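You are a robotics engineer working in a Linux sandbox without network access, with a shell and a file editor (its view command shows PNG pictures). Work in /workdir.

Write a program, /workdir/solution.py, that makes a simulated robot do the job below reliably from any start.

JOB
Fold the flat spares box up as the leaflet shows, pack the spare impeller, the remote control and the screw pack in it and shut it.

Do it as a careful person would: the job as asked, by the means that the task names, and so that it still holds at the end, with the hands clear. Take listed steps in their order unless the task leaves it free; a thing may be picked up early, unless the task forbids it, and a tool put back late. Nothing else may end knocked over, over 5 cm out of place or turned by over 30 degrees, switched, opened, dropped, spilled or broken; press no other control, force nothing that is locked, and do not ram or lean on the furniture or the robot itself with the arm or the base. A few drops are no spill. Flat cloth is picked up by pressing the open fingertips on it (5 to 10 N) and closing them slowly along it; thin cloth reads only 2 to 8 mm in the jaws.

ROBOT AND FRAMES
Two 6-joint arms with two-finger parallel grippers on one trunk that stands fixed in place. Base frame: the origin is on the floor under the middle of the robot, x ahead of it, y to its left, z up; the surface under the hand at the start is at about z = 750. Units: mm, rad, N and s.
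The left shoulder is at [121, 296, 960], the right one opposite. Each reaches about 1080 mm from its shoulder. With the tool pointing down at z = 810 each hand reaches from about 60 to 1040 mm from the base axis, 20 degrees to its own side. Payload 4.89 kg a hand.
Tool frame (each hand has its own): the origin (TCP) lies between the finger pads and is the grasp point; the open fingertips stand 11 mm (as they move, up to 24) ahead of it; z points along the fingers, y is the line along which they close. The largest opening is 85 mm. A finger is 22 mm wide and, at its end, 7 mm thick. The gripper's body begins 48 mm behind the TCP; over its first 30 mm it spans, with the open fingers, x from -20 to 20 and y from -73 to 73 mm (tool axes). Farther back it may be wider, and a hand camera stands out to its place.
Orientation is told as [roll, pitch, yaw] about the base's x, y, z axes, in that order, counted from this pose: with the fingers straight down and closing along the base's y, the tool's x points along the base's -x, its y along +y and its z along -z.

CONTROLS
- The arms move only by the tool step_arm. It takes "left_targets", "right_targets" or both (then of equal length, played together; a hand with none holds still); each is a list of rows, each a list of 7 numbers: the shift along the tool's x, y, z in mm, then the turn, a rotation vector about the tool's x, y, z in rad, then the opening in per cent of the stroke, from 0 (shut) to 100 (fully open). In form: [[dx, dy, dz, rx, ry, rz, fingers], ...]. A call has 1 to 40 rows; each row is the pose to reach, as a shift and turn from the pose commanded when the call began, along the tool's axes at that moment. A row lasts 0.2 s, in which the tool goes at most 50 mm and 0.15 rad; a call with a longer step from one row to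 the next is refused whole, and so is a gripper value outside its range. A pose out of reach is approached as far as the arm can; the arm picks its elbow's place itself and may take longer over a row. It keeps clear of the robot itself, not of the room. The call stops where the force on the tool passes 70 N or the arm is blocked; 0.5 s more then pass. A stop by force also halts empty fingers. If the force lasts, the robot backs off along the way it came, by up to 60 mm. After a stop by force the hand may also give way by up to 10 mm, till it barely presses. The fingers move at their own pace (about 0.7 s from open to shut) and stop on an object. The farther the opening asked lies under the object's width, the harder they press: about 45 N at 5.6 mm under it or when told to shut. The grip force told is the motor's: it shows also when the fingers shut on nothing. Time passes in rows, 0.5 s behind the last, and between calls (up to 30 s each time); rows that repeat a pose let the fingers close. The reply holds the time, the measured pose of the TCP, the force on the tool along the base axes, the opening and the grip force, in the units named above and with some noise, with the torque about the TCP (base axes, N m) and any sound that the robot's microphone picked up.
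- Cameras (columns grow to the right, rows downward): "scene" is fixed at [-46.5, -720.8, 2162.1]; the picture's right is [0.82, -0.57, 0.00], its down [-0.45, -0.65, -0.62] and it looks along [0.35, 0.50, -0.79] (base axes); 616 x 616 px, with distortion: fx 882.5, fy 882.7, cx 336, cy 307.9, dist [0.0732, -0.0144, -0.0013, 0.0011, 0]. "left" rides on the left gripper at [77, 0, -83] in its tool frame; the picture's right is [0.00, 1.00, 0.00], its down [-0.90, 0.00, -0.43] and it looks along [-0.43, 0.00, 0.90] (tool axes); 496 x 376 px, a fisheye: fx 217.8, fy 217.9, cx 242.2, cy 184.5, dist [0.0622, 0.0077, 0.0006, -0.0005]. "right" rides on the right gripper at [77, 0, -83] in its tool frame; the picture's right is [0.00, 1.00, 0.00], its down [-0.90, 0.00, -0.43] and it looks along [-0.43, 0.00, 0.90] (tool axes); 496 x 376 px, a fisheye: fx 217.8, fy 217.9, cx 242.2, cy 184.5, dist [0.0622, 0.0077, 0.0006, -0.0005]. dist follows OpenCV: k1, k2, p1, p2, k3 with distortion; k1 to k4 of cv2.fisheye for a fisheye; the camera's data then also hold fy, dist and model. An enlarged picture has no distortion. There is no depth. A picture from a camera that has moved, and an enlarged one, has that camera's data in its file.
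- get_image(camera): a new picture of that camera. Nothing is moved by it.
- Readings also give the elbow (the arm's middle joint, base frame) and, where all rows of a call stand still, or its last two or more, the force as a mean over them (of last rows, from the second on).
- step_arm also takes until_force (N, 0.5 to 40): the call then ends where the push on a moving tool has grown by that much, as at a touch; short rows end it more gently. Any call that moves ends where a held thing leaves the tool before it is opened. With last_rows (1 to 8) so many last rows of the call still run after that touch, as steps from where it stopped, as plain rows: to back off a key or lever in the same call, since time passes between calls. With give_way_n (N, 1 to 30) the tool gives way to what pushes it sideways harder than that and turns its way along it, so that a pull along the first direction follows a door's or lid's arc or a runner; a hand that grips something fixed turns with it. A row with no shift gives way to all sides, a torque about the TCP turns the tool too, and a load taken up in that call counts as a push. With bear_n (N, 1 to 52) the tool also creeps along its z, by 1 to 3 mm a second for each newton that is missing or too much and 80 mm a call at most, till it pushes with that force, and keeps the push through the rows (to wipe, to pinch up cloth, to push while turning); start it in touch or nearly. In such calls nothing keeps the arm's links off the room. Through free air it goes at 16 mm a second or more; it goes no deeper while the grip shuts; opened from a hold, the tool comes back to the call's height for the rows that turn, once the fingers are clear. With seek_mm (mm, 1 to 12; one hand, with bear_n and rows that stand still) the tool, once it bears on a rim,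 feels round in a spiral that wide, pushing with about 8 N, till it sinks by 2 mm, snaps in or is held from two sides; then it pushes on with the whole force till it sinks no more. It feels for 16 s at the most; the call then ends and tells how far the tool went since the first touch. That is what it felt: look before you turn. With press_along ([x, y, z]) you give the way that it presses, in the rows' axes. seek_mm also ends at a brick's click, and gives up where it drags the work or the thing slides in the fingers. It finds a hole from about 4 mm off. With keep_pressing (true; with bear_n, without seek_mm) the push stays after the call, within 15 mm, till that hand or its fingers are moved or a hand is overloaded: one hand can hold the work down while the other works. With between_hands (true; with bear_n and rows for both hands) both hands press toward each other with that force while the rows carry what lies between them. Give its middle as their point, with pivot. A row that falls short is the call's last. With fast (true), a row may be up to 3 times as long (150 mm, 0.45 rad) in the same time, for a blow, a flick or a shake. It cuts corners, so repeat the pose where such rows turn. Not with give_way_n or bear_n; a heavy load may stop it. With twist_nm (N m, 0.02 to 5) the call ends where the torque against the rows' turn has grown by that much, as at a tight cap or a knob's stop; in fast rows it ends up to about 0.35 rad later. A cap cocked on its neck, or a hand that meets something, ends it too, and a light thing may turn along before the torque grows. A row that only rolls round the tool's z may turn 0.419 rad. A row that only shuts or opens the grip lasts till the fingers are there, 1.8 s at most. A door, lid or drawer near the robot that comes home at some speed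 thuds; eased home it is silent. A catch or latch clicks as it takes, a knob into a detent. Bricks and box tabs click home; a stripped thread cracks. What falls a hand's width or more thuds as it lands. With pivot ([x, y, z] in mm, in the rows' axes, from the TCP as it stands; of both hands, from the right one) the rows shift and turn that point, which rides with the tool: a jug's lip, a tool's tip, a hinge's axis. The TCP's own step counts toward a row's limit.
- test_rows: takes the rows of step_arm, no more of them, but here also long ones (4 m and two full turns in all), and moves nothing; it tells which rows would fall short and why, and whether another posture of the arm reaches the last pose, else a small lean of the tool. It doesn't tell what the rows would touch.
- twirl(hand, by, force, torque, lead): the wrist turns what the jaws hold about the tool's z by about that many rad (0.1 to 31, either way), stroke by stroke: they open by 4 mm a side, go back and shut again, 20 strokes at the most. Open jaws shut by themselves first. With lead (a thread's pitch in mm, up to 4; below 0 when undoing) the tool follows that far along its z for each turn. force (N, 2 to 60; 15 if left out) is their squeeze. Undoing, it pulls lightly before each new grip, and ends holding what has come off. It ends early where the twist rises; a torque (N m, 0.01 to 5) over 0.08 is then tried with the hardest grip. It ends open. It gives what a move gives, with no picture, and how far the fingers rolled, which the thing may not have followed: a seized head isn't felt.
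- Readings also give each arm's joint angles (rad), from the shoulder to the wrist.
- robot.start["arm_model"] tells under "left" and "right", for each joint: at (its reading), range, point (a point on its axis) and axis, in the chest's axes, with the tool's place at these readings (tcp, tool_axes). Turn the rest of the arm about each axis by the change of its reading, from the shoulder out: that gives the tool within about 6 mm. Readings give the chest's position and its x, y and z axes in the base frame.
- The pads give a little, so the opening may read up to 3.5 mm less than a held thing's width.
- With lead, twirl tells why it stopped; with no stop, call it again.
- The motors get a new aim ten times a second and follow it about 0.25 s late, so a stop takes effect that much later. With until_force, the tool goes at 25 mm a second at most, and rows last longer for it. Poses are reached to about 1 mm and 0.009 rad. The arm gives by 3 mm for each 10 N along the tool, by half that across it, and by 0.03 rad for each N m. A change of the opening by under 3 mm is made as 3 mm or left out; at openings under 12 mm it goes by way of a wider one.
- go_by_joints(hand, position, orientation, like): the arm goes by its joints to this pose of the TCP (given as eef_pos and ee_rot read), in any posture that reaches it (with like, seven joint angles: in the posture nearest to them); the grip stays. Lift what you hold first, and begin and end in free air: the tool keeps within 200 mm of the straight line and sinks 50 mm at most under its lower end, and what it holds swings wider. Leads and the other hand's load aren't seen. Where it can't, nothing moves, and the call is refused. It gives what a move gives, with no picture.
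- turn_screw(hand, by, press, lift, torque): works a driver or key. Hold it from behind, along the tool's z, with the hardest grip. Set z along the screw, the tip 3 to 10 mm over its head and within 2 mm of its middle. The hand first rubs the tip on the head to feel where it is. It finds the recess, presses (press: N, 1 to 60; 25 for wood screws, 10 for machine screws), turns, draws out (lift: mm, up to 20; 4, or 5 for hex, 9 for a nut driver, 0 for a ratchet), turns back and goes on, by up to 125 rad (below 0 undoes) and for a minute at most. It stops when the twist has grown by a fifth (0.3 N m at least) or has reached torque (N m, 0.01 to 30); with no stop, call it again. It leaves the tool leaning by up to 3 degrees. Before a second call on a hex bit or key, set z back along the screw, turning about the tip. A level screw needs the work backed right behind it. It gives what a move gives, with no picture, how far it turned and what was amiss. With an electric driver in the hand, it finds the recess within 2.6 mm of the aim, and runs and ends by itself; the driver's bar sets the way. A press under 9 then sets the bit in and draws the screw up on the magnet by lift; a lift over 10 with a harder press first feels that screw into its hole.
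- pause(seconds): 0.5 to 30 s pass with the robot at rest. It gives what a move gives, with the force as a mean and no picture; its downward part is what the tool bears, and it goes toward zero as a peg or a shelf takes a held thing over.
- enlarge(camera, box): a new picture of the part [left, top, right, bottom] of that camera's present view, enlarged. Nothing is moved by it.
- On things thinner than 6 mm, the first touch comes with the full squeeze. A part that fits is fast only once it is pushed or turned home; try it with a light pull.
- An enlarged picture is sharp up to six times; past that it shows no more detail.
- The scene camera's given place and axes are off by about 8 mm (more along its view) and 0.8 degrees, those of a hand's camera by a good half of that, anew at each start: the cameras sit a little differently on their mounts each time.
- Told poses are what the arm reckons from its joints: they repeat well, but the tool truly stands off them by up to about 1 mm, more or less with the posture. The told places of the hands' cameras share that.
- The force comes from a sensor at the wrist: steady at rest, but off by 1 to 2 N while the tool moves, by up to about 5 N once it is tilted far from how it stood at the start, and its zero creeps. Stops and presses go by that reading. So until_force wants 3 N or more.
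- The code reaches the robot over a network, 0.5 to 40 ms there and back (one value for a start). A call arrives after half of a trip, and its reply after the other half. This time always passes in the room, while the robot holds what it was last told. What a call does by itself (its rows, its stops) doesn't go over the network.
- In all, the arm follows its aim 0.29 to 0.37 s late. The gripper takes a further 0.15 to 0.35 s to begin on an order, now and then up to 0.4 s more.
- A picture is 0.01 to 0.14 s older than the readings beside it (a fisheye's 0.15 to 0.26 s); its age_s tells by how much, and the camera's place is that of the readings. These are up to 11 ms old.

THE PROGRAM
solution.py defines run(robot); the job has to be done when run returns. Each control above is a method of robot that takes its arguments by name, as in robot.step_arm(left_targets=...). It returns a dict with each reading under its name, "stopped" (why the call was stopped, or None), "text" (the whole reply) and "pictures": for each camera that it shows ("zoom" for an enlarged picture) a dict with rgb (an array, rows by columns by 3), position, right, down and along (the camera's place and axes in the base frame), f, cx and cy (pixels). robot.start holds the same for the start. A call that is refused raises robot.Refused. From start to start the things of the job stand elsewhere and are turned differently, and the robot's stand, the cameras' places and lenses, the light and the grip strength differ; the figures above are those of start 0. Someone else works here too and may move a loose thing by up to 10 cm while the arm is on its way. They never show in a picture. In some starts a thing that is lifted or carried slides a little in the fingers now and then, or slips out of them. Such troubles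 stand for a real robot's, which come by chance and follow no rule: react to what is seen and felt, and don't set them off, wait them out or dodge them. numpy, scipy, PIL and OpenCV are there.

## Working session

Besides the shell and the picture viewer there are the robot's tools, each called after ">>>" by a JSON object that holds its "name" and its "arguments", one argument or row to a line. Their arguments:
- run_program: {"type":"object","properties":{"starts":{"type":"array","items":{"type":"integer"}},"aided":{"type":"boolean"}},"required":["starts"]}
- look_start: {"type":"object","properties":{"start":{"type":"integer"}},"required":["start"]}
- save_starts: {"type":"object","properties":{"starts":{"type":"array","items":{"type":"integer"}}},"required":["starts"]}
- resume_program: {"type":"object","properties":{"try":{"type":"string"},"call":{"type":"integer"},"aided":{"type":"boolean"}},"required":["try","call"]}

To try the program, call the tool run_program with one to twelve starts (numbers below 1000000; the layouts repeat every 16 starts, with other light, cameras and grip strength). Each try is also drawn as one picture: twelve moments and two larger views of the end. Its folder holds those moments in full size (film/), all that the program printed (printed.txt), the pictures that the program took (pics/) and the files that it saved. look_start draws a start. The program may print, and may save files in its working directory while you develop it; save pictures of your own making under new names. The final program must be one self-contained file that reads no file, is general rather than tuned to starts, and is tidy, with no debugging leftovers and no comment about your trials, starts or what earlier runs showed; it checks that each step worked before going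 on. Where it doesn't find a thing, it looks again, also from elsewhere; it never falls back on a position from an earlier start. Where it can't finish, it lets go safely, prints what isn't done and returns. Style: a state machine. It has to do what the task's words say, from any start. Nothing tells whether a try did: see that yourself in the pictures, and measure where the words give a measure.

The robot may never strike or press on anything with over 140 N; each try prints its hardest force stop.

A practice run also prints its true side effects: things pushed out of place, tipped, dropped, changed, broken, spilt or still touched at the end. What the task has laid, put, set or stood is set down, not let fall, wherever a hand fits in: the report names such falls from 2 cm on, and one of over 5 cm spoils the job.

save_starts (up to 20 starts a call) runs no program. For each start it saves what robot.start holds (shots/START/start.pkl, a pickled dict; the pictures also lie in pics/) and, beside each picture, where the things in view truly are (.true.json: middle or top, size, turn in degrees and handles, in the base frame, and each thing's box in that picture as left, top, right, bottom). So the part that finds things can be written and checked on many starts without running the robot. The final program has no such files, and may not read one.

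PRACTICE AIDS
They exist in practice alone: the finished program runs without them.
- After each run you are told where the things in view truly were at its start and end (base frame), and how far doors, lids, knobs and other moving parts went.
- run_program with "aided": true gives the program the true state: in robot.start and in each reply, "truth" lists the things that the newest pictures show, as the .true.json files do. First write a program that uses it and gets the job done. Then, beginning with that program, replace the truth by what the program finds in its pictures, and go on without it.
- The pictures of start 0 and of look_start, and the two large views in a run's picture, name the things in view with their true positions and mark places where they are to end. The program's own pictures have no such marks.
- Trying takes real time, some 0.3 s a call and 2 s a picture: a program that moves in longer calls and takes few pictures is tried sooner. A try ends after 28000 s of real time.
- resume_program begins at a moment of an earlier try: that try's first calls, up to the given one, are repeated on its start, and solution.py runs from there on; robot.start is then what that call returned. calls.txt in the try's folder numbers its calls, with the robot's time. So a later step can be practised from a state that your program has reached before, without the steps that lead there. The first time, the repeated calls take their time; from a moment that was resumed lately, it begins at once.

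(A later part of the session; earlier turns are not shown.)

```bash
cd /workdir && cat src/c_robot.py
```

```text
# ---------------------------------------------------------------- moving

FINGERS_DOWN = np.diag([-1.0, 1.0, -1.0])
STROKE = 85.0
FINGER_HALF = 11.0      # half a finger's width


def attitude(stance):
    """Tool axes for a stance: the heading of the hand's camera, the hand's lean toward x and y."""
    heading, lean_x, lean_y = stance
    lean = Rotation.from_rotvec(np.radians([-lean_y, lean_x, 0])).as_matrix()
    return lean @ spin(heading - 180) @ FINGERS_DOWN


def tip_ahead(gap):
    """How far the fingertips stand ahead of the TCP; they swing back as they open."""
    return 23.6 - 0.96 * (math.sqrt(57 ** 2 - 5.5 ** 2) - math.sqrt(57 ** 2 - (gap / 2 - 5.5) ** 2))


class Pose(NamedTuple):
    """The middle between the fingertips, the stance and the opening. None keeps what was."""
    tip: np.ndarray = None
    stance: np.ndarray = None
    gap: float = None

    def frame(self):
        axes = attitude(self.stance)
        return self.tip - axes[:, 2] * tip_ahead(self.gap), axes

    def raised(self, height):
        return self._replace(tip=self.tip + height * UP)


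class Arm:
    """One arm's kinematics, and its bulk as balls."""

    JOINTS = [0, 1, 3, 4, 5, 6]     # the readings that belong to a joint

    def __init__(self, model, chest):
        self.zero = np.array(model['at'])[self.JOINTS]
        self.points = np.array(model['point'], float)[self.JOINTS] + chest
        self.axes = np.array(model['axis'], float)[self.JOINTS]
        self.axes /= np.linalg.norm(self.axes, axis=1)[:, None]
        self.tcp = np.array(model['tcp'], float) + chest
        self.tool = Rotation.from_matrix(np.array(model['tool_axes']).T).as_matrix()

    def forward(self, joints):
        turn, shift, points, axes = np.eye(3), np.zeros(3), [], []
        turns = Rotation.from_rotvec(self.axes * (joints - self.zero)[:, None]).as_matrix()
        for point, axis, own in zip(self.points, self.axes, turns):
            points.append(turn @ point + shift)
            axes.append(turn @ axis)
            shift, turn = shift + turn @ (point - own @ point), turn @ own
        return np.array(points), np.array(axes), turn @ self.tcp + shift, turn @ self.tool

    def solve(self, joints, pose):
        """The joint angles for a pose, starting from those given, or None if it is out of reach."""
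        goal, goal_axes = pose.frame()
        for _ in range(30):
            points, axes, tcp, tool = self.forward(joints)
            error = np.append(goal - tcp, 300 * Rotation.from_matrix(goal_axes @ tool.T).as_rotvec())
            if np.linalg.norm(error) < 0.5:
                return joints if abs(joints[5]) < 3.03 else None
            jacobian = np.vstack([np.cross(axes, tcp - points).T, 300 * axes.T])
            step = np.linalg.solve(jacobian.T @ jacobian + 25 * np.eye(6), jacobian.T @ error)
            joints = joints + step * min(1, 0.3 / np.abs(step).max())
        return None

    def beads(self, joints, gap):
        """Rows of x, y, z and radius."""
        def unit(vector):
            return vector / np.linalg.norm(vector)

        p, _, tcp, tool = self.forward(joints)
        x, y, z = tool.T
        wrist, elbow = tcp - 242 * z, p[2] + 138 * unit(p[1] - p[0])
        links, knuckles, pad = y * (45 + gap / 8), y * (12 + gap / 2), y * (3 + gap / 2)
        rods = [(p[1], elbow, 55), (elbow, p[2], 62), (p[2], p[3], 45),
                (p[3] - 15 * unit(p[4] - p[3]), p[4], 45), (p[4] - 15 * unit(wrist - p[4]), wrist, 45),
                (wrist - 15 * z, tcp - 125 * z, 43),
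                (tcp - 120 * z + 30 * x, tcp - 99 * z + 80 * x, 22),
                (tcp - 112 * z - 42 * x, tcp - 92 * z - 42 * x, 18),
                (tcp - 70 * z - links, tcp - 70 * z + links, 24),
                (tcp - 30 * z - knuckles, tcp - 30 * z + knuckles, 19),
                (tcp - 20 * z + pad, tcp + 8 * z + pad, 12), (tcp - 20 * z - pad, tcp + 8 * z - pad, 12)]
        return np.concatenate([np.linspace((*a, radius), (*b, radius), 12) for a, b, radius in rods])


class Hand:
    """One hand and the pose that it was last sent to."""

    def __init__(self, rig, name, lowest_heading):
        self.rig, self.name, self.lowest_heading = rig, name, lowest_heading
        self.arm = Arm(rig.reply['arm_model'][name], np.array(rig.reply['chest position'], float))
        self.mount = np.zeros(6)
        self.pose = Pose(gap=min(STROKE, self.reading('opening')))
        self.sync()

    def reading(self, key):
        return np.array(self.rig.reply[f'{self.name}_{key}'], float)

    @property
    def force(self):
        return self.reading('force')

    @property
    def joints(self):
        return self.reading('joint angles')[Arm.JOINTS]

    def measured(self):
        axes = Rotation.from_euler('xyz', self.reading('ee_rot')).as_matrix() @ FINGERS_DOWN
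        back = -axes[:, 2]
        lean = back[:2] * math.degrees(math.acos(min(1, back[2]))) / max(1e-9, math.hypot(*back[:2]))
        upright = Rotation.from_rotvec(np.radians([-lean[1], lean[0], 0])).as_matrix().T @ axes[:, 0]
        heading = (math.degrees(math.atan2(upright[1], upright[0])) - self.lowest_heading) % 360 + self.lowest_heading
        return Pose(self.reading('eef_pos') - back * tip_ahead(self.pose.gap), np.array([heading, *lean]), self.pose.gap)

    def sync(self):
        """Take the pose measured as the one commanded, as the robot does after a stop."""
        self.pose = self.measured()

    def path(self, *ways, speed=40, turn=7, dwell=0):
        """One pose for each row: straight from way point to way point, then standing still."""
        now, rows = self.pose, []
        for way in ways:
            way = way if isinstance(way, Pose) else Pose(way)
            goal = Pose(*(old if new is None else np.array(new, float) for old, new in zip(now, way)))
            length = max(np.linalg.norm(goal.tip - now.tip) / speed, np.linalg.norm(goal.stance - now.stance) / turn)
            count = max(1, math.ceil(length - 1e-6))
            rows += [Pose(*(a + (b - a) * i / count for a, b in zip(now, goal))) for i in range(1, count + 1)]
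            now = goal
        return rows + [now] * dwell

    def go(self, *ways, **pace):
        self.rig.play({self: self.path(*ways, **pace)})

    def touch(self, *ways, force=3, speed=2):
        """Move until the hand meets something; tells whether it did."""
        return not self.rig.play({self: self.path(*ways, speed=speed)}, until_force=force)

    def press(self, force):
        """Bear straight down, and go on doing so while the other hand works."""
        down = attitude(self.pose.stance).T @ -UP
        self.rig.play({self: self.path(dwell=2)}, bear_n=force, keep_pressing=True, press_along=down.tolist())

    def let_up(self, shift=110 * UP):
        self.go(self.pose.tip + shift)
        self.sync()

    def look(self):
        self.rig.pause(0.5)
        return View(self.rig.robot.get_image(camera=self.name)['pictures'][self.name], self.mount)


class Rig:
    """Both hands. Each move is first checked against the other arm and the room."""

    def __init__(self, robot):
        self.robot, self.reply, self.room, self.clicks = robot, robot.start, None, 0
        self.left, self.right = Hand(self, 'left', -50), Hand(self, 'right', 35)

    def pause(self, seconds):
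        self.reply = self.robot.pause(seconds=seconds)

    def clearances(self, beads):
        a, b = beads.values()
        apart = np.linalg.norm(a[:, None, :3] - b[:, :3], axis=2) - a[:, None, 3] - b[:, 3]
        return np.array([apart.min(), *(self.room.clearance(own) if self.room else np.inf for own in (a, b))])

    def objection(self, paths):
        """Why the hands can't follow these paths, or None."""
        joints = {hand: hand.joints for hand in (self.left, self.right)}
        beads = {hand: hand.arm.beads(joints[hand], hand.pose.gap) for hand in joints}
        least = np.minimum(self.clearances(beads) - 2, 3)
        count = max(map(len, paths.values()))
        for i in sorted({*range(0, count, 3), count - 1}):
            for hand, path in paths.items():
                pose = path[min(i, len(path) - 1)]
                joints[hand] = hand.arm.solve(joints[hand], pose)
                if joints[hand] is None:
                    return f'a place is out of the {hand.name} hand\'s reach'
                beads[hand] = hand.arm.beads(joints[hand], pose.gap)
            if (self.clearances(beads) < least).any():
                return 'an arm would come too near the other, a wall or the leaflet'
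        return None

    def play(self, paths, **options):
        """Run the paths together. Tells whether they ran to their end, or met the touch asked for."""
        objection = self.objection(paths)
        if objection:
            raise Trouble(objection)
        count = max(map(len, paths.values()))
        size = math.ceil(count / math.ceil(count / 40))
        for first in range(0, count, size):
            part = {hand: (path + path[-1:] * count)[first:min(first + size, count)] for hand, path in paths.items()}
            targets = {f'{hand.name}_targets': self.rows(hand.pose, poses) for hand, poses in part.items()}
            try:
                self.reply = self.robot.step_arm(**targets, **options)
            except self.robot.Refused as refusal:
                raise Trouble(f'a move was refused: {refusal}') from refusal
            stopped = self.reply['stopped']
            self.clicks += self.reply['text'].count('click')
            for hand, poses in part.items():
                hand.pose = poses[-1]
                if stopped or 'bear_n' in options:
                    hand.sync()
            if stopped and 'as was asked' not in stopped:
                raise Trouble(stopped)
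            if stopped:
                return False
        return True

    @staticmethod
    def rows(start, poses):
        origin, axes = start.frame()
        rows = []
        for pose in poses:
            tcp, tool = pose.frame()
            turn = Rotation.from_matrix(axes.T @ tool).as_rotvec()
            rows.append([*((tcp - origin) @ axes).tolist(), *turn.tolist(), min(100.0, float(pose.gap) * 100 / STROKE)])
        return rows
```

```bash
cd /workdir && cat src/d_job.py
```

```text
# ---------------------------------------------------------------- ways of the hands

HOLD_FORCE = 28
PINCH = 7.8     # mm that a fingertip is set past a card edge to lift it by friction, about 18 N


class Edge:
    """The free edge of a panel that lies flat, worked with the pad of the outer finger.

    Places are given by u, the distance out from the crease, and by their height.
    """

    def __init__(self, job, hand, crease, outward, length, heading, gap):
        self.hand, self.box, self.length, self.gap = hand, job.box, length, gap
        self.crease, self.outward = np.array([*crease, 0.0]), np.array([*outward, 0.0])
        self.stance = self.box.stance(heading, *(6.5 * self.outward[:2]))
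        closing = attitude(self.stance)[:, 1]
        self.to_middle = -closing * np.sign(closing @ self.box.way(*self.outward)) * gap / 2
        self.felt_u, self.felt_z = 0.0, 0.9

    def at(self, u, z):
        spot = self.crease + self.outward * (u + self.felt_u) + UP * (z + self.felt_z)
        return Pose(self.box.point(*spot) + self.to_middle, self.stance, self.gap)

    def crack(self, angle):
        """Lift the edge off the table far enough for the crease to yield; end with the finger before it."""
        hand, length = self.hand, self.length
        hand.go(self.at(length + 8, 100), self.at(length + 8, 8))
        if not hand.touch(self.at(length + 8, -6)):
            raise Trouble('the table was not felt')
        self.felt_z = self.box.local(hand.measured().tip - self.to_middle)[2]
        if abs(self.felt_z) > 3:
            raise Trouble('something lies beside the panel')
        free = hand.force
        hand.go(self.at(length + 8, -2), self.at(length - 6, -2), self.at(length - 6, -0.8), speed=3)
        self.felt_u = np.clip((hand.force - free) @ self.box.way(*self.outward) / 2.3 - 6, -6, 4)

        def arc(a):
            return self.at((length - PINCH) * cosd(a) + 1.5 * sind(a), (length - 0.7 * PINCH) * sind(a) - 0.8)

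        hand.go(arc(0), dwell=1)
        hand.go(*map(arc, np.arange(3, angle + 1, 3)), dwell=4)
        hand.go(*map(arc, np.arange(angle, 16, -8)), self.at(length + 5, 10), self.at(length + 5, 0.5), speed=10)

    def behind(self, angle):
        """The finger behind the panel, 10 mm short of its edge."""
        if angle <= 90:
            u = self.length * cosd(angle) + 1.5 * sind(angle) - np.interp(angle, [12, 35, 60], [5, 4, 0])
            return self.at(u, max(0.5, self.length * sind(angle) - 10))
        radius = self.length - 11
        return self.at(radius * cosd(angle) + 1.5 * sind(angle), 1 + radius * sind(angle) - 1.5 * cosd(angle))

    def fold(self, now, over, seconds):
        """Bend the panel from the angle it has now to `over`, and keep it there while the crease sets."""
        hand = self.hand
        if now < 30:
            self.crack(33)
            hand.go(self.behind(12), speed=4, dwell=1)
            hand.go(*map(self.behind, np.linspace(15, 45, 11)))
            first = 49
        else:
            first = min(now - 15, 60)
            hand.go(self.behind(first).raised(70), self.behind(first))
        hand.go(*map(self.behind, np.linspace(first, over, 20)))
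        hand.rig.pause(seconds)
        back = max(45, 0.67 * over - 20)
        clear = self.length * cosd(back) + 14
        hand.go(*map(self.behind, np.linspace(over, back, 5)), self.at(clear, self.length - 8), self.at(clear, 110))


def on_inner_wall(front, curl, radius):
    """y and z on the inner wall's outer face, with the front wall raised and its end curled by so much."""
    point = np.array([-HALF_Y, CARD / 2])
    for length, angle in ((WALL, front), (WALL_TOP, front + curl / 2), (radius, front + curl)):
        point = point + length * polar(180 - angle)
    return point + CARD / 2 * polar(270 - angle)


def on_lid(back, lid, radius):
    """y and z on the lid's outer face, for these angles of the back wall's and the lid's crease."""
    return (HALF_Y, CARD / 2) + WALL * polar(back) + radius * polar(back + lid) + CARD / 2 * polar(back + lid - 90)


def shut_fingers_extent(stance, way):
    """How far the ends of the shut fingers stand out from their middle in that direction."""
    corners = [(sx * x, sy * y, -z) for x, y, z in ((11, 7, 0), (7, 12.5, 6.5)) for sx in (1, -1) for sy in (1, -1)]
    return (np.array(corners) @ attitude(stance).T @ way).max()


def sweep(name, angles, others=()):
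    return [{name: angle, **dict(others)} for angle in angles]


# ---------------------------------------------------------------- the job

class Job:
    """The state machine. A state looks at what there is to do, does it and checks the result.

    A state that fails raises Trouble; the hands then withdraw and the state is entered anew.
    """

    ATTEMPTS = 4

    def __init__(self, robot):
        self.rig = Rig(robot)
        self.left, self.right = self.rig.left, self.rig.right
        self.box, self.held, self.packed = None, None, {}
        self.states = [
            ('finding the flat box', self.survey),
            ('lining the flat box up', self.line_up),
            ('the side walls', self.fold_sides),
            ('the front ears', self.fold_front_ears),
            ('the front wall', self.raise_front_wall),
            ('locking the inner wall', self.lock_inner_wall),
            ('the back ears', self.fold_back_ears),
            ('the lid flap', self.fold_flap),
            ('the lid wings', self.fold_wings),
            ('the back wall', self.raise_back_wall),
            ('packing', self.pack),
            ('shutting the lid', self.shut),
        ]
        self.holder = None

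    def run(self):
        state, failures = 0, 0
        while state < len(self.states):
            name, step = self.states[state]
            try:
                if failures and self.box:
                    self.find_box_again()
                step()
                state, failures = state + 1, 0
            except Trouble as trouble:
                print(f'{name}: {trouble}')
                failures += 1
                self.withdraw()
                if failures == self.ATTEMPTS:
                    print('Not done:', ', '.join(name for name, _ in self.states[state:]))
                    return
        self.withdraw()
        print('The box is folded, packed and shut.')

    # -- shared moves

    def withdraw(self):
        """Set down what is held, and take both hands up and to their own sides."""
        self.holder = None
        moves = [self.put_down] + [lambda hand=hand: self.rise(hand) for hand in (self.left, self.right)]
        moves += [lambda hand=hand, y=y: hand.go(Pose((620, y, 1020), (180, 0, 0), 0))
                  for hand, y in ((self.left, 230), (self.right, -330), (self.left, 230))]
        for move in moves:
            try:
                move()
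            except Trouble:
                continue

    @staticmethod
    def rise(hand):
        hand.sync()
        height = hand.pose.tip[2] - TABLE_Z
        if height < 130:
            hand.let_up(-attitude(hand.pose.stance)[:, 2] * 30)
            hand.let_up(UP * (130 - height))

    def put_down(self):
        if self.held:
            spare, self.held = self.held, None
            self.left.sync()
            if self.gripping():
                self.left.touch(np.append(self.left.pose.tip[:2], TABLE_Z + 2), force=4, speed=4)
            self.left.go(Pose(gap=min(STROKE, spare.width + 12)))

    def hold(self, hand, name, spot, stance):
        """Press the box onto the table at a spot, and leave the hand pressing."""
        if self.holder and self.holder[1] == name:
            return
        self.release()
        target = self.box.point(*spot)
        hand.go(Pose(target + UP * max(50, 110 - spot[2]), stance, 0), target + UP * 12)
        if not hand.touch(target - 8 * UP) or abs(hand.measured().tip[2] - target[2]) > 9:
            raise Trouble('the box is not where it was seen')
        hand.press(HOLD_FORCE)
        self.holder = hand, name

    def hold_floor_back(self):
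        self.hold(self.right, 'floor back', (0, 45, 6), self.box.stance(180, 0, 35))

    def hold_wall_top(self):
        spot = (0, -79.5 + FINGER_HALF * cosd(45), 56 + FINGER_HALF * sind(45))
        self.hold(self.left, 'wall top', spot, self.box.stance(90, 0, -45))

    def release(self):
        if self.holder:
            (hand, _), self.holder = self.holder, None
            hand.let_up()

    def inspect(self, hand, spot, heading=180, guesses=({},)):
        """Look at the box from a spot over it, choose among guesses at its angles and refine them."""
        for shift in ((0, 0, 0), (-25, 0, 45)):
            hand.go(Pose(self.box.point(*np.add(spot, shift)), self.box.stance(heading), 0))
            view = hand.look()
            box, agreement = fit_box([view], self.box.bent(likeliest(view, self.box, guesses)))
            if agreement < 0.85:
                box = search_box([view], box, range(-45, 46, 3), 120)
                box, agreement = fit_box([view], box.bent(likeliest(view, box, guesses)))
            if agreement >= 0.85:
                self.box = box
                return view
        raise Trouble('the box does not look as expected')

    def find_box_again(self):
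        self.left.go(Pose(self.box.point(-45, 0, 270), (180, 0, 0), 0))
        view = self.left.look()
        box, agreement = fit_box([view], search_box([view], self.box, range(-45, 46, 3), 120))
        if agreement > 0.6:
            self.box = box
        self.left.go(np.array([620, 230, 1020]))

    def angle(self, name):
        return self.box.angles[name]

    # -- states

    def survey(self):
        """Look the table over with both hands: find the blank, true the cameras on it, map the room."""
        views = [hand.look() for hand in (self.left, self.right)]
        for left, right in (
                (Pose((700, 330, 1000), (180, 0, 0), 0), Pose((700, 0, 1000), (180, 0, 0), 0)),
                (Pose((800, 340, 980), (180, -15, 0)), Pose((640, 40, 960), (270, 0, -10))),
                (Pose((700, 300, 980), (180, 0, 0)), Pose((700, -330, 1000), (180, 0, 0))),
                (Pose((640, -20, 960), (90, 0, 10)), Pose((640, -380, 980), (220, 0, 0))),
                (Pose((680, 110, 980), (180, 0, 0)), Pose((640, -200, 980), (180, 0, -15)))):
            self.rig.play({self.left: self.left.path(left), self.right: self.right.path(right)})
            views += [hand.look() for hand in (self.left, self.right)]
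        blank = search_box(views, Box(650, 50, 0), range(0, 360, 4), 300)
        blank, agreement = fit_box(views, blank, [self.left.mount, self.right.mount], (12, 8, 4, 2, 2))
        if agreement < 0.85:
            raise Trouble('the flat box is not seen clearly')
        self.box, self.rig.room = blank, Room(views, blank)

    def line_up(self):
        """Slide the blank to where both hands can work on it, its front wall to the robot's left."""
        room = self.rig.room
        goal = Box(min(620, room.row_end.min() - 225), max(-120, room.right + 390), 180)
        for _ in range(4):
            if np.linalg.norm(goal.origin - self.box.origin) < 15 and abs(goal.yaw - self.box.yaw) < 3:
                return
            self.slide(*self.plan_slide(goal))
            self.refind_blank()
        raise Trouble('the flat box does not follow the fingers')

    def refind_blank(self):
        views = [hand.look() for hand in (self.left, self.right)]
        box, agreement = fit_box(views, search_box(views, self.box, range(-60, 61, 3), 150))
        if agreement < 0.8:
            raise Trouble('the flat box is lost from sight')
        self.box = box

    def notch_pose(self, place, grip, outward, height):
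        """A shut hand in the notch between a back ear and a lid wing, the blank's middle being at place."""
        hand, side, quarter = grip
        x, y = np.add((134, 150.3) if quarter % 2 else (131, 146), outward * np.array([0.9, 0.45]))
        tip = np.array([*place[:2], TABLE_Z]) + spin(place[2]) @ (side * x, y - BLANK_MIDDLE, height)
        from_shoulder = (tip - hand.arm.points[0])[:2]
        distance = np.linalg.norm(from_shoulder)
        lean = -from_shoulder / distance * np.clip((distance - 780) / 4, 0, 25)
        return Pose(tip + UP * 10 * sind(np.linalg.norm(lean)), np.array([place[2] + 90 * quarter, *lean]), 0)

    def plan_slide(self, goal):
        """The way for the blank that keeps farthest from other things, and which hand takes which notch."""
        room = self.rig.room
        start, end = (np.array([*box.point(0, BLANK_MIDDLE, 0)[:2], box.yaw]) for box in (self.box, goal))
        rim = np.concatenate([tween([*panel[3], panel[3][0]], 4) for panel in PANELS.values()]) - (0, BLANK_MIDDLE)
        routes = []
        for x, y, early, late in product(range(500, 801, 50), range(-260, 61, 40), (0, 0.2), (0.8, 1)):
            turn = end[2] - start[2]
            keys = np.array([start, (x, y, start[2] + early * turn), (x, y, start[2] + late * turn), end])
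            spots = np.array([rim @ spin(yaw)[:2, :2].T + middle for *middle, yaw in tween(keys, 8)])
            squeeze = np.maximum(0, 25 - room.grid.read(room.spacing, spots).min(1)) ** 2
            if x > room.near + 185:
                routes.append((squeeze.sum() + np.abs(np.diff(keys[:, :2], axis=0)).sum() / 5, keys))
        for _, keys in sorted(routes, key=lambda route: route[0])[:40]:
            steps = np.ceil(np.abs(np.diff(keys, axis=0) / (6, 6, 2.5)).max(1)).astype(int)
            places = [start] + [place for a, b, n in zip(keys, keys[1:], steps) for place in tween([a, b], n)]
            for side in (NEAR, FAR):
                mean = (start[2] + end[2]) / 2
                grips = [(self.left, side, round((160 - mean) / 90)), (self.right, -side, round((200 - mean) / 90))]
                paths = {grip[0]: grip[0].path(self.notch_pose(start, grip, 11, 100)) for grip in grips}
                count = max(map(len, paths.values()))
                for grip in grips:
                    lead = paths[grip[0]]
                    paths[grip[0]] = (lead + lead[-1:] * count)[:count] + [self.notch_pose(p, grip, 0, 0) for p in places]
                if not self.rig.objection(paths):
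                    return places, grips
        raise Trouble('there is no way to slide the flat box')

    def slide(self, places, grips):
        """Cage the blank between two fingertips that run on the table."""
        def move(poses, **pace):
            self.rig.play({grip[0]: grip[0].path(*poses(grip), **pace) for grip in grips})

        move(lambda grip: [self.notch_pose(places[0], grip, 11, 100)])
        planned = self.box
        self.refind_blank()
        if np.abs(self.box.place - planned.place).max() > 4:
            return
        move(lambda grip: [self.notch_pose(places[0], grip, 11, 8)])
        height, free = {}, {}
        for grip in grips:
            hand, level = grip[0], self.notch_pose(places[0], grip, 11, 0)
            free[grip] = hand.force[2]
            if not hand.touch(level.raised(-5)):
                raise Trouble('the table was not felt')
            height[grip] = hand.measured().tip[2] - level.tip[2] - 2.5
        move(lambda grip: [self.notch_pose(places[0], grip, out, height[grip]) for out in (11, 0)], speed=4)
        for first in range(1, len(places), 10):
            move(lambda grip: [self.notch_pose(place, grip, 0, height[grip]) for place in places[first:first + 10]])
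            for grip in grips:
                height[grip] += np.clip((grip[0].force[2] - free[grip] - 7) / 4, -1.5, 1.5)
        move(lambda grip: [self.notch_pose(places[-1], grip, 8, z) for z in (height[grip] + 2, 130)])
        self.box = Box(*(places[-1] - spin(places[-1][2]) @ (0, BLANK_MIDDLE, 0)))

    def fold_panel(self, name, look, edge, over, seconds, enough, also=()):
        """Fold a panel with the right hand till it rests at `enough` degrees at least."""
        guesses = sweep(name, range(0, 50, 4)) + sweep(name, range(50, 111, 4), also)
        for extra in (0, 3, 6, None):
            self.inspect(self.right, *look, guesses)
            if self.angle(name) >= enough:
                return
            if extra is not None:
                Edge(self, self.right, *edge).fold(self.angle(name), over + extra, seconds + extra)
        raise Trouble(f'the {name} springs back to {self.angle(name):.0f} degrees')

    def fold_sides(self):
        self.rig.play({self.left: self.left.path(Pose(self.box.point(0, -140, 140), self.box.stance(150), 0)),
                       self.right: self.right.path(Pose(self.box.point(0, 200, 150), self.box.stance(270), 0))})
        for sx, side in SIDE_NAME.items():
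            if self.angle(f'{side} side') < 80:
                self.hold(self.left, f'floor for {side}', (-sx * 60, -25, 6), self.box.stance(180, 0, -28))
                splayed = {f'{side} {end} ear': -12 for end in ('front', 'back')}
                self.fold_panel(f'{side} side', ((0, 60, 190), 270), ((sx * HALF_X, 20), (sx, 0), WALL, 270, 40),
                                156, 7, 80, splayed)
                self.right.go(self.box.point(0, 200, 170))
        self.release()
        self.left.go(Pose(self.box.point(-35, -170, 170), self.box.stance(180)))

    def fold_ears(self, hand, sy, end, over):
        """Sweep both ears of one end inward with the shut fingers."""
        names = {sx: f'{side} {end} ear' for sx, side in SIDE_NAME.items()}
        guesses = [dict(zip(names.values(), angles)) for angles in product((-12, 84), repeat=2)]
        for attempt in range(3):
            self.inspect(hand, (-35, sy * 100, 190), 180, guesses)
            straight = [sx for sx in names if self.angle(names[sx]) < 45]
            if not straight:
                return
            for sx in straight if attempt < 2 else ():
                self.fold_ear(hand, sx, sy, over)
        raise Trouble('an ear still stands out')

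    def fold_ear(self, hand, sx, sy, over):
        box, stance = self.box, self.box.stance(180)

        def behind(angle, clear=0):
            along, normal = np.array([-sx * sind(angle), sy * cosd(angle), 0]), np.array([sx * cosd(angle), sy * sind(angle), 0])
            offset = shut_fingers_extent(stance, box.way(*normal)) + CARD / 2 + clear
            spot = (sx * (HALF_X + 1.3), sy * EAR_Y, 18) + along * np.interp(angle, [40, 110], [46, 34]) + normal * offset
            return Pose(box.point(*spot), stance, 0)

        hand.go(behind(-12, 12).raised(80), behind(-12, 12))
        hand.go(*map(behind, np.linspace(-12, 90, 14)))
        hand.go(*map(behind, np.linspace(90, over, 10)))
        self.rig.pause(6)
        hand.go(*map(behind, np.linspace(over, 65, 9)), behind(65).raised(80))

    def fold_front_ears(self):
        self.hold_floor_back()
        self.fold_ears(self.left, -1, 'front', 140)

    def inspect_front(self):
        guesses = [{'front wall': 0, 'wall top': curl / 4, 'inner wall': curl} for curl in (0, 14)]
        for top, inner in ((4, 14), (30, 50), (81, 98)):
            guesses += sweep('front wall', range(15, 91, 5), {'wall top': top, 'inner wall': inner})
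        self.inspect(self.left, (-35, -110, 190), 180, guesses)

    def raise_front_wall(self):
        """Lift the inner wall's edge and carry it up till the front wall has stood upright."""
        self.hold_floor_back()
        self.inspect_front()
        if self.angle('front wall') > 30:
            return
        box, hand, gap = self.box, self.left, 36
        edge = Edge(self, hand, (0, -138), (0, -1), 54.7, 180, gap)
        edge.crack(48)

        def outer_finger(y, z, lean):
            return Pose(box.point(0, *((y, z) + gap / 2 * polar(lean))), box.stance(180, 0, -lean), gap)

        def behind(front, curl, pinch, lean):
            if front + curl < 90 + lean:
                y, z = on_inner_wall(front, curl, INNER) + (pinch, 0) - 10 * polar(90 + lean)
            else:
                y, z = on_inner_wall(front, curl, INNER - 10)
            return outer_finger(y - edge.felt_u, max(z, 0.5) + edge.felt_z, lean)

        keys = [(0, 11, 3, 6.5), (6, 22, 3, 6.5), (15, 35, 3, 6.5), (30, 42, 2, 6.5),
                (50, 42, 0, 10), (70, 40, 0, 18), (86, 38, 0, 22)]
        way = [behind(*key) for key in tween(keys, 5)]
        hand.go(behind(*keys[0]), speed=4, dwell=1)
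        hand.go(*way)
        self.rig.pause(2)
        hand.go(*way[-2:-12:-2], outer_finger(-150, 95, 20), outer_finger(-170, 115, 20), Pose(gap=0))
        self.inspect_front()
        if self.angle('front wall') < 30:
            raise Trouble('the front wall has not come up')

    def square_side(self, sx):
        """Push a side wall upright, or its ear would catch under the inner wall."""
        def beside(x, z):
            return self.box.point(sx * x, -55, z)

        self.left.go(Pose(beside(135, 130), self.box.stance(180), 0), beside(135, 44), beside(122, 44))
        self.left.go(beside(113.5, 44), speed=4, dwell=2)
        self.left.go(beside(124, 44), speed=2)
        self.left.go(beside(130, 44), beside(130, 140))

    def lock_inner_wall(self):
        """Roll the inner wall over the ears and stroke it down till its tabs drop into the slots."""
        self.hold_floor_back()
        for sx in (NEAR, FAR):
            self.square_side(sx)
        box, hand, clicks = self.box, self.left, self.rig.clicks

        def at(y, z):
            return Pose(box.point(0, y, z), box.stance(90), 0)

        hand.go(box.point(-100, -175, 140))
        hand.go(at(-178, 100), speed=25)
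        free = hand.force
        hand.go(at(-155, 82), at(-120, 92), at(-85, 95), at(-64, 92), speed=10)
        hand.go(at(-63, 84), at(-66, 75), at(-71, 65), at(-73, 60), speed=3)
        hand.go(at(-55, 59), at(-38, 57), speed=4)
        roll = [(-64, 55.5) + radius * polar(-angle) + CARD / 2 * polar(90 - angle)
                for angle, radius in ((15, 29), (30, 31), (45, 33), (60, 33), (70, 33), (80, 33), (90, 33))]
        hand.go(*(at(*spot) for spot in roll), speed=3)
        for push, stroke in ((3, 0), (9, 0), *((10 + down / 4, down) for down in (6, 12, 15, 18, 21, 24))):
            hand.go(at(*(roll[-1] - (push, stroke))), speed=3)
            if np.linalg.norm(hand.force - free) > 50:
                break
        hand.go(at(-45, 20), at(-35, 70), at(-70, 130), speed=12)
        self.inspect_front()
        if self.angle('front wall') < (80 if self.rig.clicks > clicks else 87):
            raise Trouble('the tabs have not locked')
        self.box = self.box.bent({'wall top': 83, 'inner wall': 97, 'left front ear': 90, 'right front ear': 90})
        self.release()
        self.right.go(Pose(self.box.point(0, 200, 150), self.box.stance(180)))

    def fold_back_ears(self):
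        self.hold_wall_top()
        self.fold_ears(self.right, 1, 'back', 145)
        self.right.go(self.box.point(0, 330, 150))

    def fold_flap(self):
        """The flap is left springy, for it is its push on the inner wall that keeps the lid shut."""
        self.hold(self.left, 'lid', (0, 148, 8), self.box.stance(90, 0, -31))
        self.fold_panel('lid flap', ((-35, 280, 180), 180), ((0, FLAP_Y), (0, 1), FLAP, 180, 40), 116, 3, 52)

    def fold_wings(self):
        """The wings are to rest past upright, so that they find their own way in between the sides."""
        for sx, side in SIDE_NAME.items():
            if self.angle(f'{side} lid wing') < 87:
                self.right.go(Pose(self.box.point(0, 340, 170), self.box.stance(270), 0))
                self.hold(self.left, f'lid for {side}', (-sx * 50, 200, 6), self.box.stance(180, 0, -28))
                self.fold_panel(f'{side} lid wing', ((0, 270, 200), 270), ((sx * LID_X, 245), (sx, 0), WING, 270, 40),
                                161, 7, 87)
        self.right.go(self.box.point(0, 340, 170))

    def raise_back_wall(self):
        """Take the lid by its flap and swing it upright, which creases the back wall."""
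        self.hold_wall_top()
        look = (-35, 250, 260), 180, [{'back wall': angle, 'lid': angle / 15} for angle in range(0, 61, 3)]
        self.inspect(self.right, *look)
        if self.angle('back wall') > 20:
            return
        box, hand, flap = self.box, self.right, self.angle('lid flap') + 1

        def on_flap(angle, gap, out=22):
            spot = (HALF_Y, CARD / 2) + (WALL + LID + 1) * polar(angle) + out * polar(angle + flap)
            return Pose(box.point(0, *spot), box.stance(180, 0, 90 - angle - flap), gap)

        now = self.angle('back wall')
        hand.go(on_flap(now, 36, 110), on_flap(now, 36))
        hand.go(on_flap(now, 0))
        hand.go(*(on_flap(angle, 0) for angle in np.linspace(now + 2, 88, 30)))
        self.rig.pause(3)
        hand.go(*(on_flap(angle, 0) for angle in np.linspace(88, 42, 10)))
        hand.go(on_flap(42, 36))
        hand.go(on_flap(42, 36, 80))
        self.inspect(self.right, *look)
        if self.angle('back wall') < 20:
            raise Trouble('the back wall has not come up')
```

```bash
cd /workdir && cat src/e_pack.py dev/tail.py dev/mk.py
```

```text
    def pack(self):
        self.release()
        self.right.go(Pose(self.box.point(0, 330, 270), self.box.stance(180), 0))
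        for _ in range(len(SPARES) + 8):
            view = self.inspect(self.left, (-45, -10, 180))
            inside = Grid.around(self.box.origin, 130, 2)
            places = {spare.name: find_spare(view, spare, inside) for spare in SPARES}
            missing = [spare for spare in SPARES if not self.lies_well(spare, places[spare.name])]
            if not missing:
                return
            try:
                self.fetch(missing[0], places[missing[0].name])
            except Trouble as trouble:
                print(f'{missing[0].name}: {trouble}')
                self.put_down()
                self.rise(self.left)
        raise Trouble(f'the {missing[0].name} is not in the box')

    def lies_well(self, spare, place):
        """Whether it is in the box, and out of the way of the wings and the flap."""
        if place is None:
            return False
        x, y, _ = self.box.local(np.concatenate(spare.placed(place))).T
        return np.abs(x).max() < 93 and -67 < y.min() and y.max() < 78

    def seek(self, spare):
        for x, y in ((760, 290), (840, 350), (600, 330), (820, 60), (560, 60), (800, -200), (540, -200)):
            pose = Pose(np.array([x, y, 960.0]), np.array([180, -15, -5]), 0)
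            if not self.rig.objection({self.left: self.left.path(pose)}):
                self.left.go(pose)
                place = find_spare(self.left.look(), spare, self.rig.room.top)
                if place is not None:
                    return place
        raise Trouble('it is not in sight')

    def choose_grasp(self, spare, place):
        """The most upright grasp that the arm can reach, and its lean about the closing line."""
        options = []
        for turn, pitch, roll in product(np.arange(-360, 361, spare.symmetry), range(-30, 31, 6), range(-18, 19, 6)):
            heading = place[2] + turn - 90
            if 55 < heading < 305:
                lean = pitch * polar(heading) + roll * polar(heading - 90)
                height = max(spare.grip[1], 2.5 + FINGER_HALF * sind(abs(pitch)) + spare.opening / 2 * sind(abs(roll)))
                tip = np.array([*(place[:2] + spare.grip[0] * polar(heading + 90)), TABLE_Z + height])
                cost = abs(pitch) + abs(roll) * spare.opening / 15 + abs(heading - 180) / 15
                options.append((cost, Pose(tip, np.array([heading, *lean]), spare.opening), pitch))
        for _, grasp, pitch in sorted(options, key=lambda option: option[0]):
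            if not self.rig.objection({self.left: self.left.path(grasp.raised(60), grasp)}):
                return grasp, pitch
        raise Trouble('it is out of reach')

    def gripping(self):
        return self.left.reading('finger_force') > 8 and self.left.reading('opening') > 8

    def fetch(self, spare, place):
        """Take a spare and set it down on its spot in the box."""
        hand, box = self.left, self.box
        place = self.seek(spare) if place is None else place
        for _ in range(4):
            grasp, pitch = self.choose_grasp(spare, place)
            hand.go(grasp.raised(max(60, hand.pose.tip[2] - grasp.tip[2] - 60)), grasp.raised(60))
            planned, place = place, find_spare(hand.look(), spare, Grid.around(place, 180, 2))
            if place is None:
                place = self.seek(spare)
            elif np.linalg.norm(place[:2] - planned[:2]) < 15:
                break
        grasp, pitch = self.choose_grasp(spare, place)
        hand.go(grasp.raised(32))
        if hand.touch(grasp, force=5, speed=5) and hand.measured().tip[2] - grasp.tip[2] > 3:
            raise Trouble('a finger came down on something')
        self.held = spare
        for gap in np.arange(spare.width - 2.5, spare.width / 2, -3.5):
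            hand.go(Pose(gap=gap))
            hand.go(dwell=2)
            if self.gripping():
                break
        else:
            raise Trouble('the fingers shut on nothing')

        heading, height = grasp.stance[0], grasp.tip[2] - TABLE_Z
        slip = (hand.pose.gap + 2.5 - spare.width) / 2 if spare.grip[0] else 0
        stance = np.array([box.yaw, *(pitch * polar(box.yaw))])
        x, y = np.add(spare.spot, (0, 17 - slip if spare.grip[0] else 0))
        low = grasp.tip + UP * 30
        if np.abs(box.local(low)[:2]).max() > 100:
            hand.go(low, speed=15)
            hand.go((min(low[0], self.rig.room.row_end.min() - 90), *low[1:]), Pose(box.point(x, -180, height + 30), stance), speed=30)
        hand.go(hand.pose.tip + UP * (TABLE_Z + height + 76 - hand.pose.tip[2]), Pose(box.point(x, y, height + 76), stance), speed=25)
        if not self.gripping():
            raise Trouble('it has slipped out')
        hand.touch(box.point(x, y, height), force=4, speed=5)
        self.held = None
        hand.go(Pose(gap=hand.pose.gap + 9))
        hand.go(hand.pose.raised(100), speed=20)

    def behind_lid(self, back, lid, radius, lean, heading=270, clear=0):
        """The shut right hand behind the lid: under its end while it is low, else against its face."""
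        stance, angle = self.box.stance(heading, 0, lean), back + lid
        if angle < 90 - lean:
            spot = on_lid(back, lid, LID + 1.4) + (FINGER_HALF + clear) * polar(-lean)
            spot -= np.interp(angle, [30, 70], [28, 21]) * polar(90 - lean)
        else:
            normal = polar(angle - 90)
            spot = on_lid(back, lid, radius) + normal * (clear + shut_fingers_extent(stance, self.box.way(0, *normal)))
        return Pose(self.box.point(0, *spot), stance, 0)

    def astride(self, lid, gap=62, lean=None):
        """One finger on the lid, the other behind the back wall as a stop for the box."""
        spot = on_lid(90, lid + 4.5, 52)    # a little further, for the finger's give
        if lean is None:
            lean = math.degrees(math.acos((HALF_Y + CARD / 2 - spot[0]) / gap))
        return Pose(self.box.point(0, *(spot + gap / 2 * polar(-lean))), self.box.stance(180, 0, lean), gap)

    def before_flap(self, lid, way, radius, clear=0):
        """The shut left hand on the flap's outer face; way is the flap's direction in the y-z plane."""
        spot = on_lid(90, lid, LID) - CARD / 2 * polar(lid) + radius * polar(way) + clear * polar(way - 90)
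        return Pose(self.box.point(0, *(spot - FINGER_HALF * polar(25))), self.box.stance(90, 0, -25), 0)

    def inspect_lid(self):
        guesses = [{'back wall': 89, 'lid': 91, 'lid flap': 88}]
        guesses += sweep('lid', range(64, 85, 4), {'back wall': 89, 'lid flap': 75})
        guesses += [{'back wall': back, 'lid': lid, 'lid flap': 63} for back in range(24, 91, 6) for lid in (2, 14, 26, 38, 50, 62)]
        self.inspect(self.right, (-45, 170, 280), 180, guesses)
        return self.angle('back wall') + self.angle('lid') > 174

    def shut(self):
        """The right hand tips the lid over, and the left tucks the flap in behind the inner wall."""
        left, right = self.left, self.right
        self.hold_wall_top()
        if self.inspect_lid():
            return self.release()
        box, start = self.box, min(30, self.angle('back wall') - 1)
        right.go(self.behind_lid(start, 0, 0, 35, 270, 30).raised(130), self.behind_lid(start, 0, 0, 35, 270, 30))
        right.go(self.behind_lid(start, 0, 0, 35, 270, 5), speed=8)
        right.go(*(self.behind_lid(*key) for key in
                   tween([(start, 0, 132, 35), (50, 2, 132, 28), (70, 6, 132, 18), (88, 10, 132, 15)], 6)))
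        right.go(*(self.behind_lid(*key) for key in tween(
            [(88, 10, 132, 15, 270), (90, 17, 95, 20, 270), (90, 25, 60, 25, 270), (90, 42, 55, 30, 225), (90, 57, 52, 30, 180)], 7)))
        right.go(*(self.astride(52.5, gap, 30) for gap in np.linspace(12, 62, 12)), dwell=2)
        right.go(self.astride(52.5), turn=2)

        self.holder = None
        left.let_up(box.way(0, -8, 16))
        left.go(box.point(0, -135, 85))
        self.rig.play({right: right.path(self.astride(64), speed=2),
                       left: left.path(self.before_flap(64, 203, 60, 10), self.before_flap(64, 203, 35, 10), speed=20)})
        left.go(*(self.before_flap(64, way, 35) for way in np.linspace(213, 260, 12)))
        keys = tween([(64, 260, 35), (73, 266, 27), (79, 268, 16)], 6)
        self.rig.play({right: [self.astride(key[0]) for key in keys], left: [self.before_flap(*key) for key in keys]})
        left.go(box.point(0, -100, 72), box.point(0, -150, 120))
        free = right.force[2]
        for lid in (83, 87, 90):
            right.go(self.astride(lid), speed=2)
            if right.force[2] - free > 12:
                break
        self.rig.pause(6)
        right.go(right.pose.tip + box.way(0, 6, 12), speed=2)
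        right.go(right.pose.tip + box.way(0, 110, 60), box.point(0, 250, 280))
        self.rig.pause(3)
        if not self.inspect_lid():
            raise Trouble('the lid has sprung open')


def run(robot):
    Job(robot).run()

# ---- dev only
import pickle, traceback
np.set_printoptions(precision=1,suppress=True,linewidth=170)
LOG=open('log.txt','w'); _print=print; TR={}; NS=[0]
def print(*a): _print(*a,file=LOG); LOG.flush()
ab=lambda n:''.join(w[0] for w in n.split()) if ' ' in n else n
def _wrap(c,n):
    def deco(f):
        old=getattr(c,n); setattr(c,n,lambda *a,**k:f(old,*a,**k))
    return deco
@_wrap(Hand,'look')
def _(old,h):
    h.rig.pause(.5); r=h.rig.robot.get_image(camera=h.name); NS[0]+=1
    TR.update({t['name'].replace('flat spares box ',''):t for t in r.get('truth',[])})
    if not globals().get('DRY'): pickle.dump(dict(tag='x',cam=h.name,pic=r['pictures'][h.name],truth=dict(TR),mount=h.mount.copy(),box=None if not JOB[0].box else (JOB[0].box.place,JOB[0].box.angles)),open(f'snap{NS[0]:03d}.pkl','wb'))
    return View(r['pictures'][h.name],h.mount)
JOB=[None]; SEEN={}
def report(j,tag):
    b=j.box; t=TR.get('flat spares box'); out=[]
    for n,a in b.angles.items():
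        ta=TR.get(n,{}).get('now')
        if abs(a-SEEN.get(n,0))>2.5 or (ta is not None and abs(ta-a)>4 and abs(ta-SEEN.get('t'+n,0))>2): out.append(f'{ab(n)}={a:.0f}'+('' if ta is None else f'/{ta:.0f}')); SEEN[n]=a; SEEN['t'+n]=ta or 0
    print(f' {tag} #{NS[0]} t={j.rig.reply["time"]:.0f}',b.place,*([f'err{b.place-[*t["centre"][:2],t["yaw"]%360]}'] if t else []),f'ag{AG[-1]:.2f}',*out)
AG=[0]; _fit=fit_box
def fit_box(*a):
    r=_fit(*a); AG.append(r[1])
    if r[1]<.85: print('   low agreement',round(r[1],2),f'#{NS[0]}')
    return r
_bm=best_match; SC=[0]
def best_match(*a):
    r=_bm(*a); SC.append(r[1]); return r
_fs=find_spare
def find_spare(v,sp,g):
    p=_fs(v,sp,g); t=TR.get(sp.name)
    if p is not None or SC[-1]>1.1: print(f'   {sp.name[:6]} #{NS[0]} {SC[-1]:.2f}',p,*([f'true{t["centre"]} {t["yaw"]} tilt{t["tilt"]}'] if t else []))
    return p
for _n in ('inspect','refind_blank','find_box_again','survey'):
    @_wrap(Job,_n)
    def _(old,j,*a,_n=_n):
        r=old(j,*a); report(j,_n[:7]); return r
@_wrap(Rig,'play')
def _(old,g,paths,**k):
    t=g.reply['time']
    try: return old(g,paths,**k)
    except Trouble as e:
        if not str(e).startswith(('an arm','a place')) or 1: print('   play:',str(e)[:60],[(h.name,p[-1].tip,p[-1].stance) for h,p in paths.items()],traceback.extract_stack(limit=5)[0].name)
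        raise
    finally:
        if g.reply['time']!=t:
            extra=[l[:160] for l in g.reply['text'].split('\n') if l and not l.startswith(('time','left_','right_','chest','left joints','right joints','truth','stops')) and 'as was asked' not in l]
            if extra: print('   !',*extra)
            if VERB[0] and JOB[0].box: print(f'     t={g.reply["time"]:.0f}',*[f'{h.name[0]} {JOB[0].box.local(h.measured().tip)} F{h.force@JOB[0].box.axes} g{h.reading("opening"):.0f}/{h.reading("finger_force"):.0f}' for h in paths])
VERB=[0]
def run(robot):
    if 'arm_model' not in robot.start: robot.start['arm_model']=MODEL
    j=JOB[0]=Job(robot); names=[n for n,_ in j.states]
    def logged(n,f):
        def g():
            VERB[0]=any(v in n for v in VERBOSE); print(f'== {n} t={j.rig.reply["time"]:.0f} call={CALLS[0]}')
            if j.box and not globals().get('DRY'): pickle.dump(dict(box=(j.box.place,j.box.angles),mounts=(j.left.mount,j.right.mount),room=j.rig.room.__dict__|{'grid':None,'top':None,'spacing':None},poses=(tuple(j.left.pose),tuple(j.right.pose)),holder=j.holder and (j.holder[0].name,j.holder[1]),call=CALLS[0]),open(f'state{names.index(n):02d}.pkl','wb'))
            f()
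        return g
    j.states=[(n,logged(n,f)) for n,f in j.states][FIRST:LAST]
    for m in ('step_arm','pause','get_image'):
        def count(*a,_f=getattr(robot,m),**k): CALLS[0]+=1; return _f(*a,**k)
        setattr(robot,m,count)
    if STATE:
        S=pickle.loads(STATE); j.box=Box(*S['box'][0],S['box'][1]); j.left.mount[:],j.right.mount[:]=S['mounts']
        r=j.rig.room=Room.__new__(Room); r.__dict__.update(S['room']); r.top=Grid((r.near,r.right),(r.far,r.wall),3)
        j.left.pose,j.right.pose=(Pose(*p) for p in S['poses']); j.holder=S['holder'] and (getattr(j,S['holder'][0]),S['holder'][1]); CALLS[0]=S['call']
    try: hook(j); j.run()
    except Exception: print(traceback.format_exc()[-900:])
CALLS=[0]
def hook(j): pass
"""mk.py final | mk.py [first=N last=N verb=a,b run=DIR hook=FILE]"""
import sys,glob,pickle
src=''.join(open(f).read() for f in sorted(glob.glob('/workdir/src/[a-e]_*.py')))
if sys.argv[1:]!=['final']:
    o=dict(a.split('=') for a in sys.argv[1:]); first=int(o.get('first',0)); st=None; model=None
    if 'run' in o:
        st=open(f"/workdir/runs/{o['run']}/state{first:02d}.pkl",'rb').read(); print('resume at call',pickle.loads(st)['call'])
        model=pickle.load(open(f"/workdir/shots/{int(o['run'].split('start')[1])%16}/start.pkl",'rb'))['arm_model']
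    src+=open('/workdir/dev/tail.py').read()+f"FIRST={first}; LAST={o.get('last')}; VERBOSE={[v for v in o.get('verb','').split(',') if v]}\nSTATE={st!r}\nMODEL={model!r}\n"
    if 'hook' in o: src+=open(o['hook']).read()
open('/workdir/solution.py','w').write(src)
```

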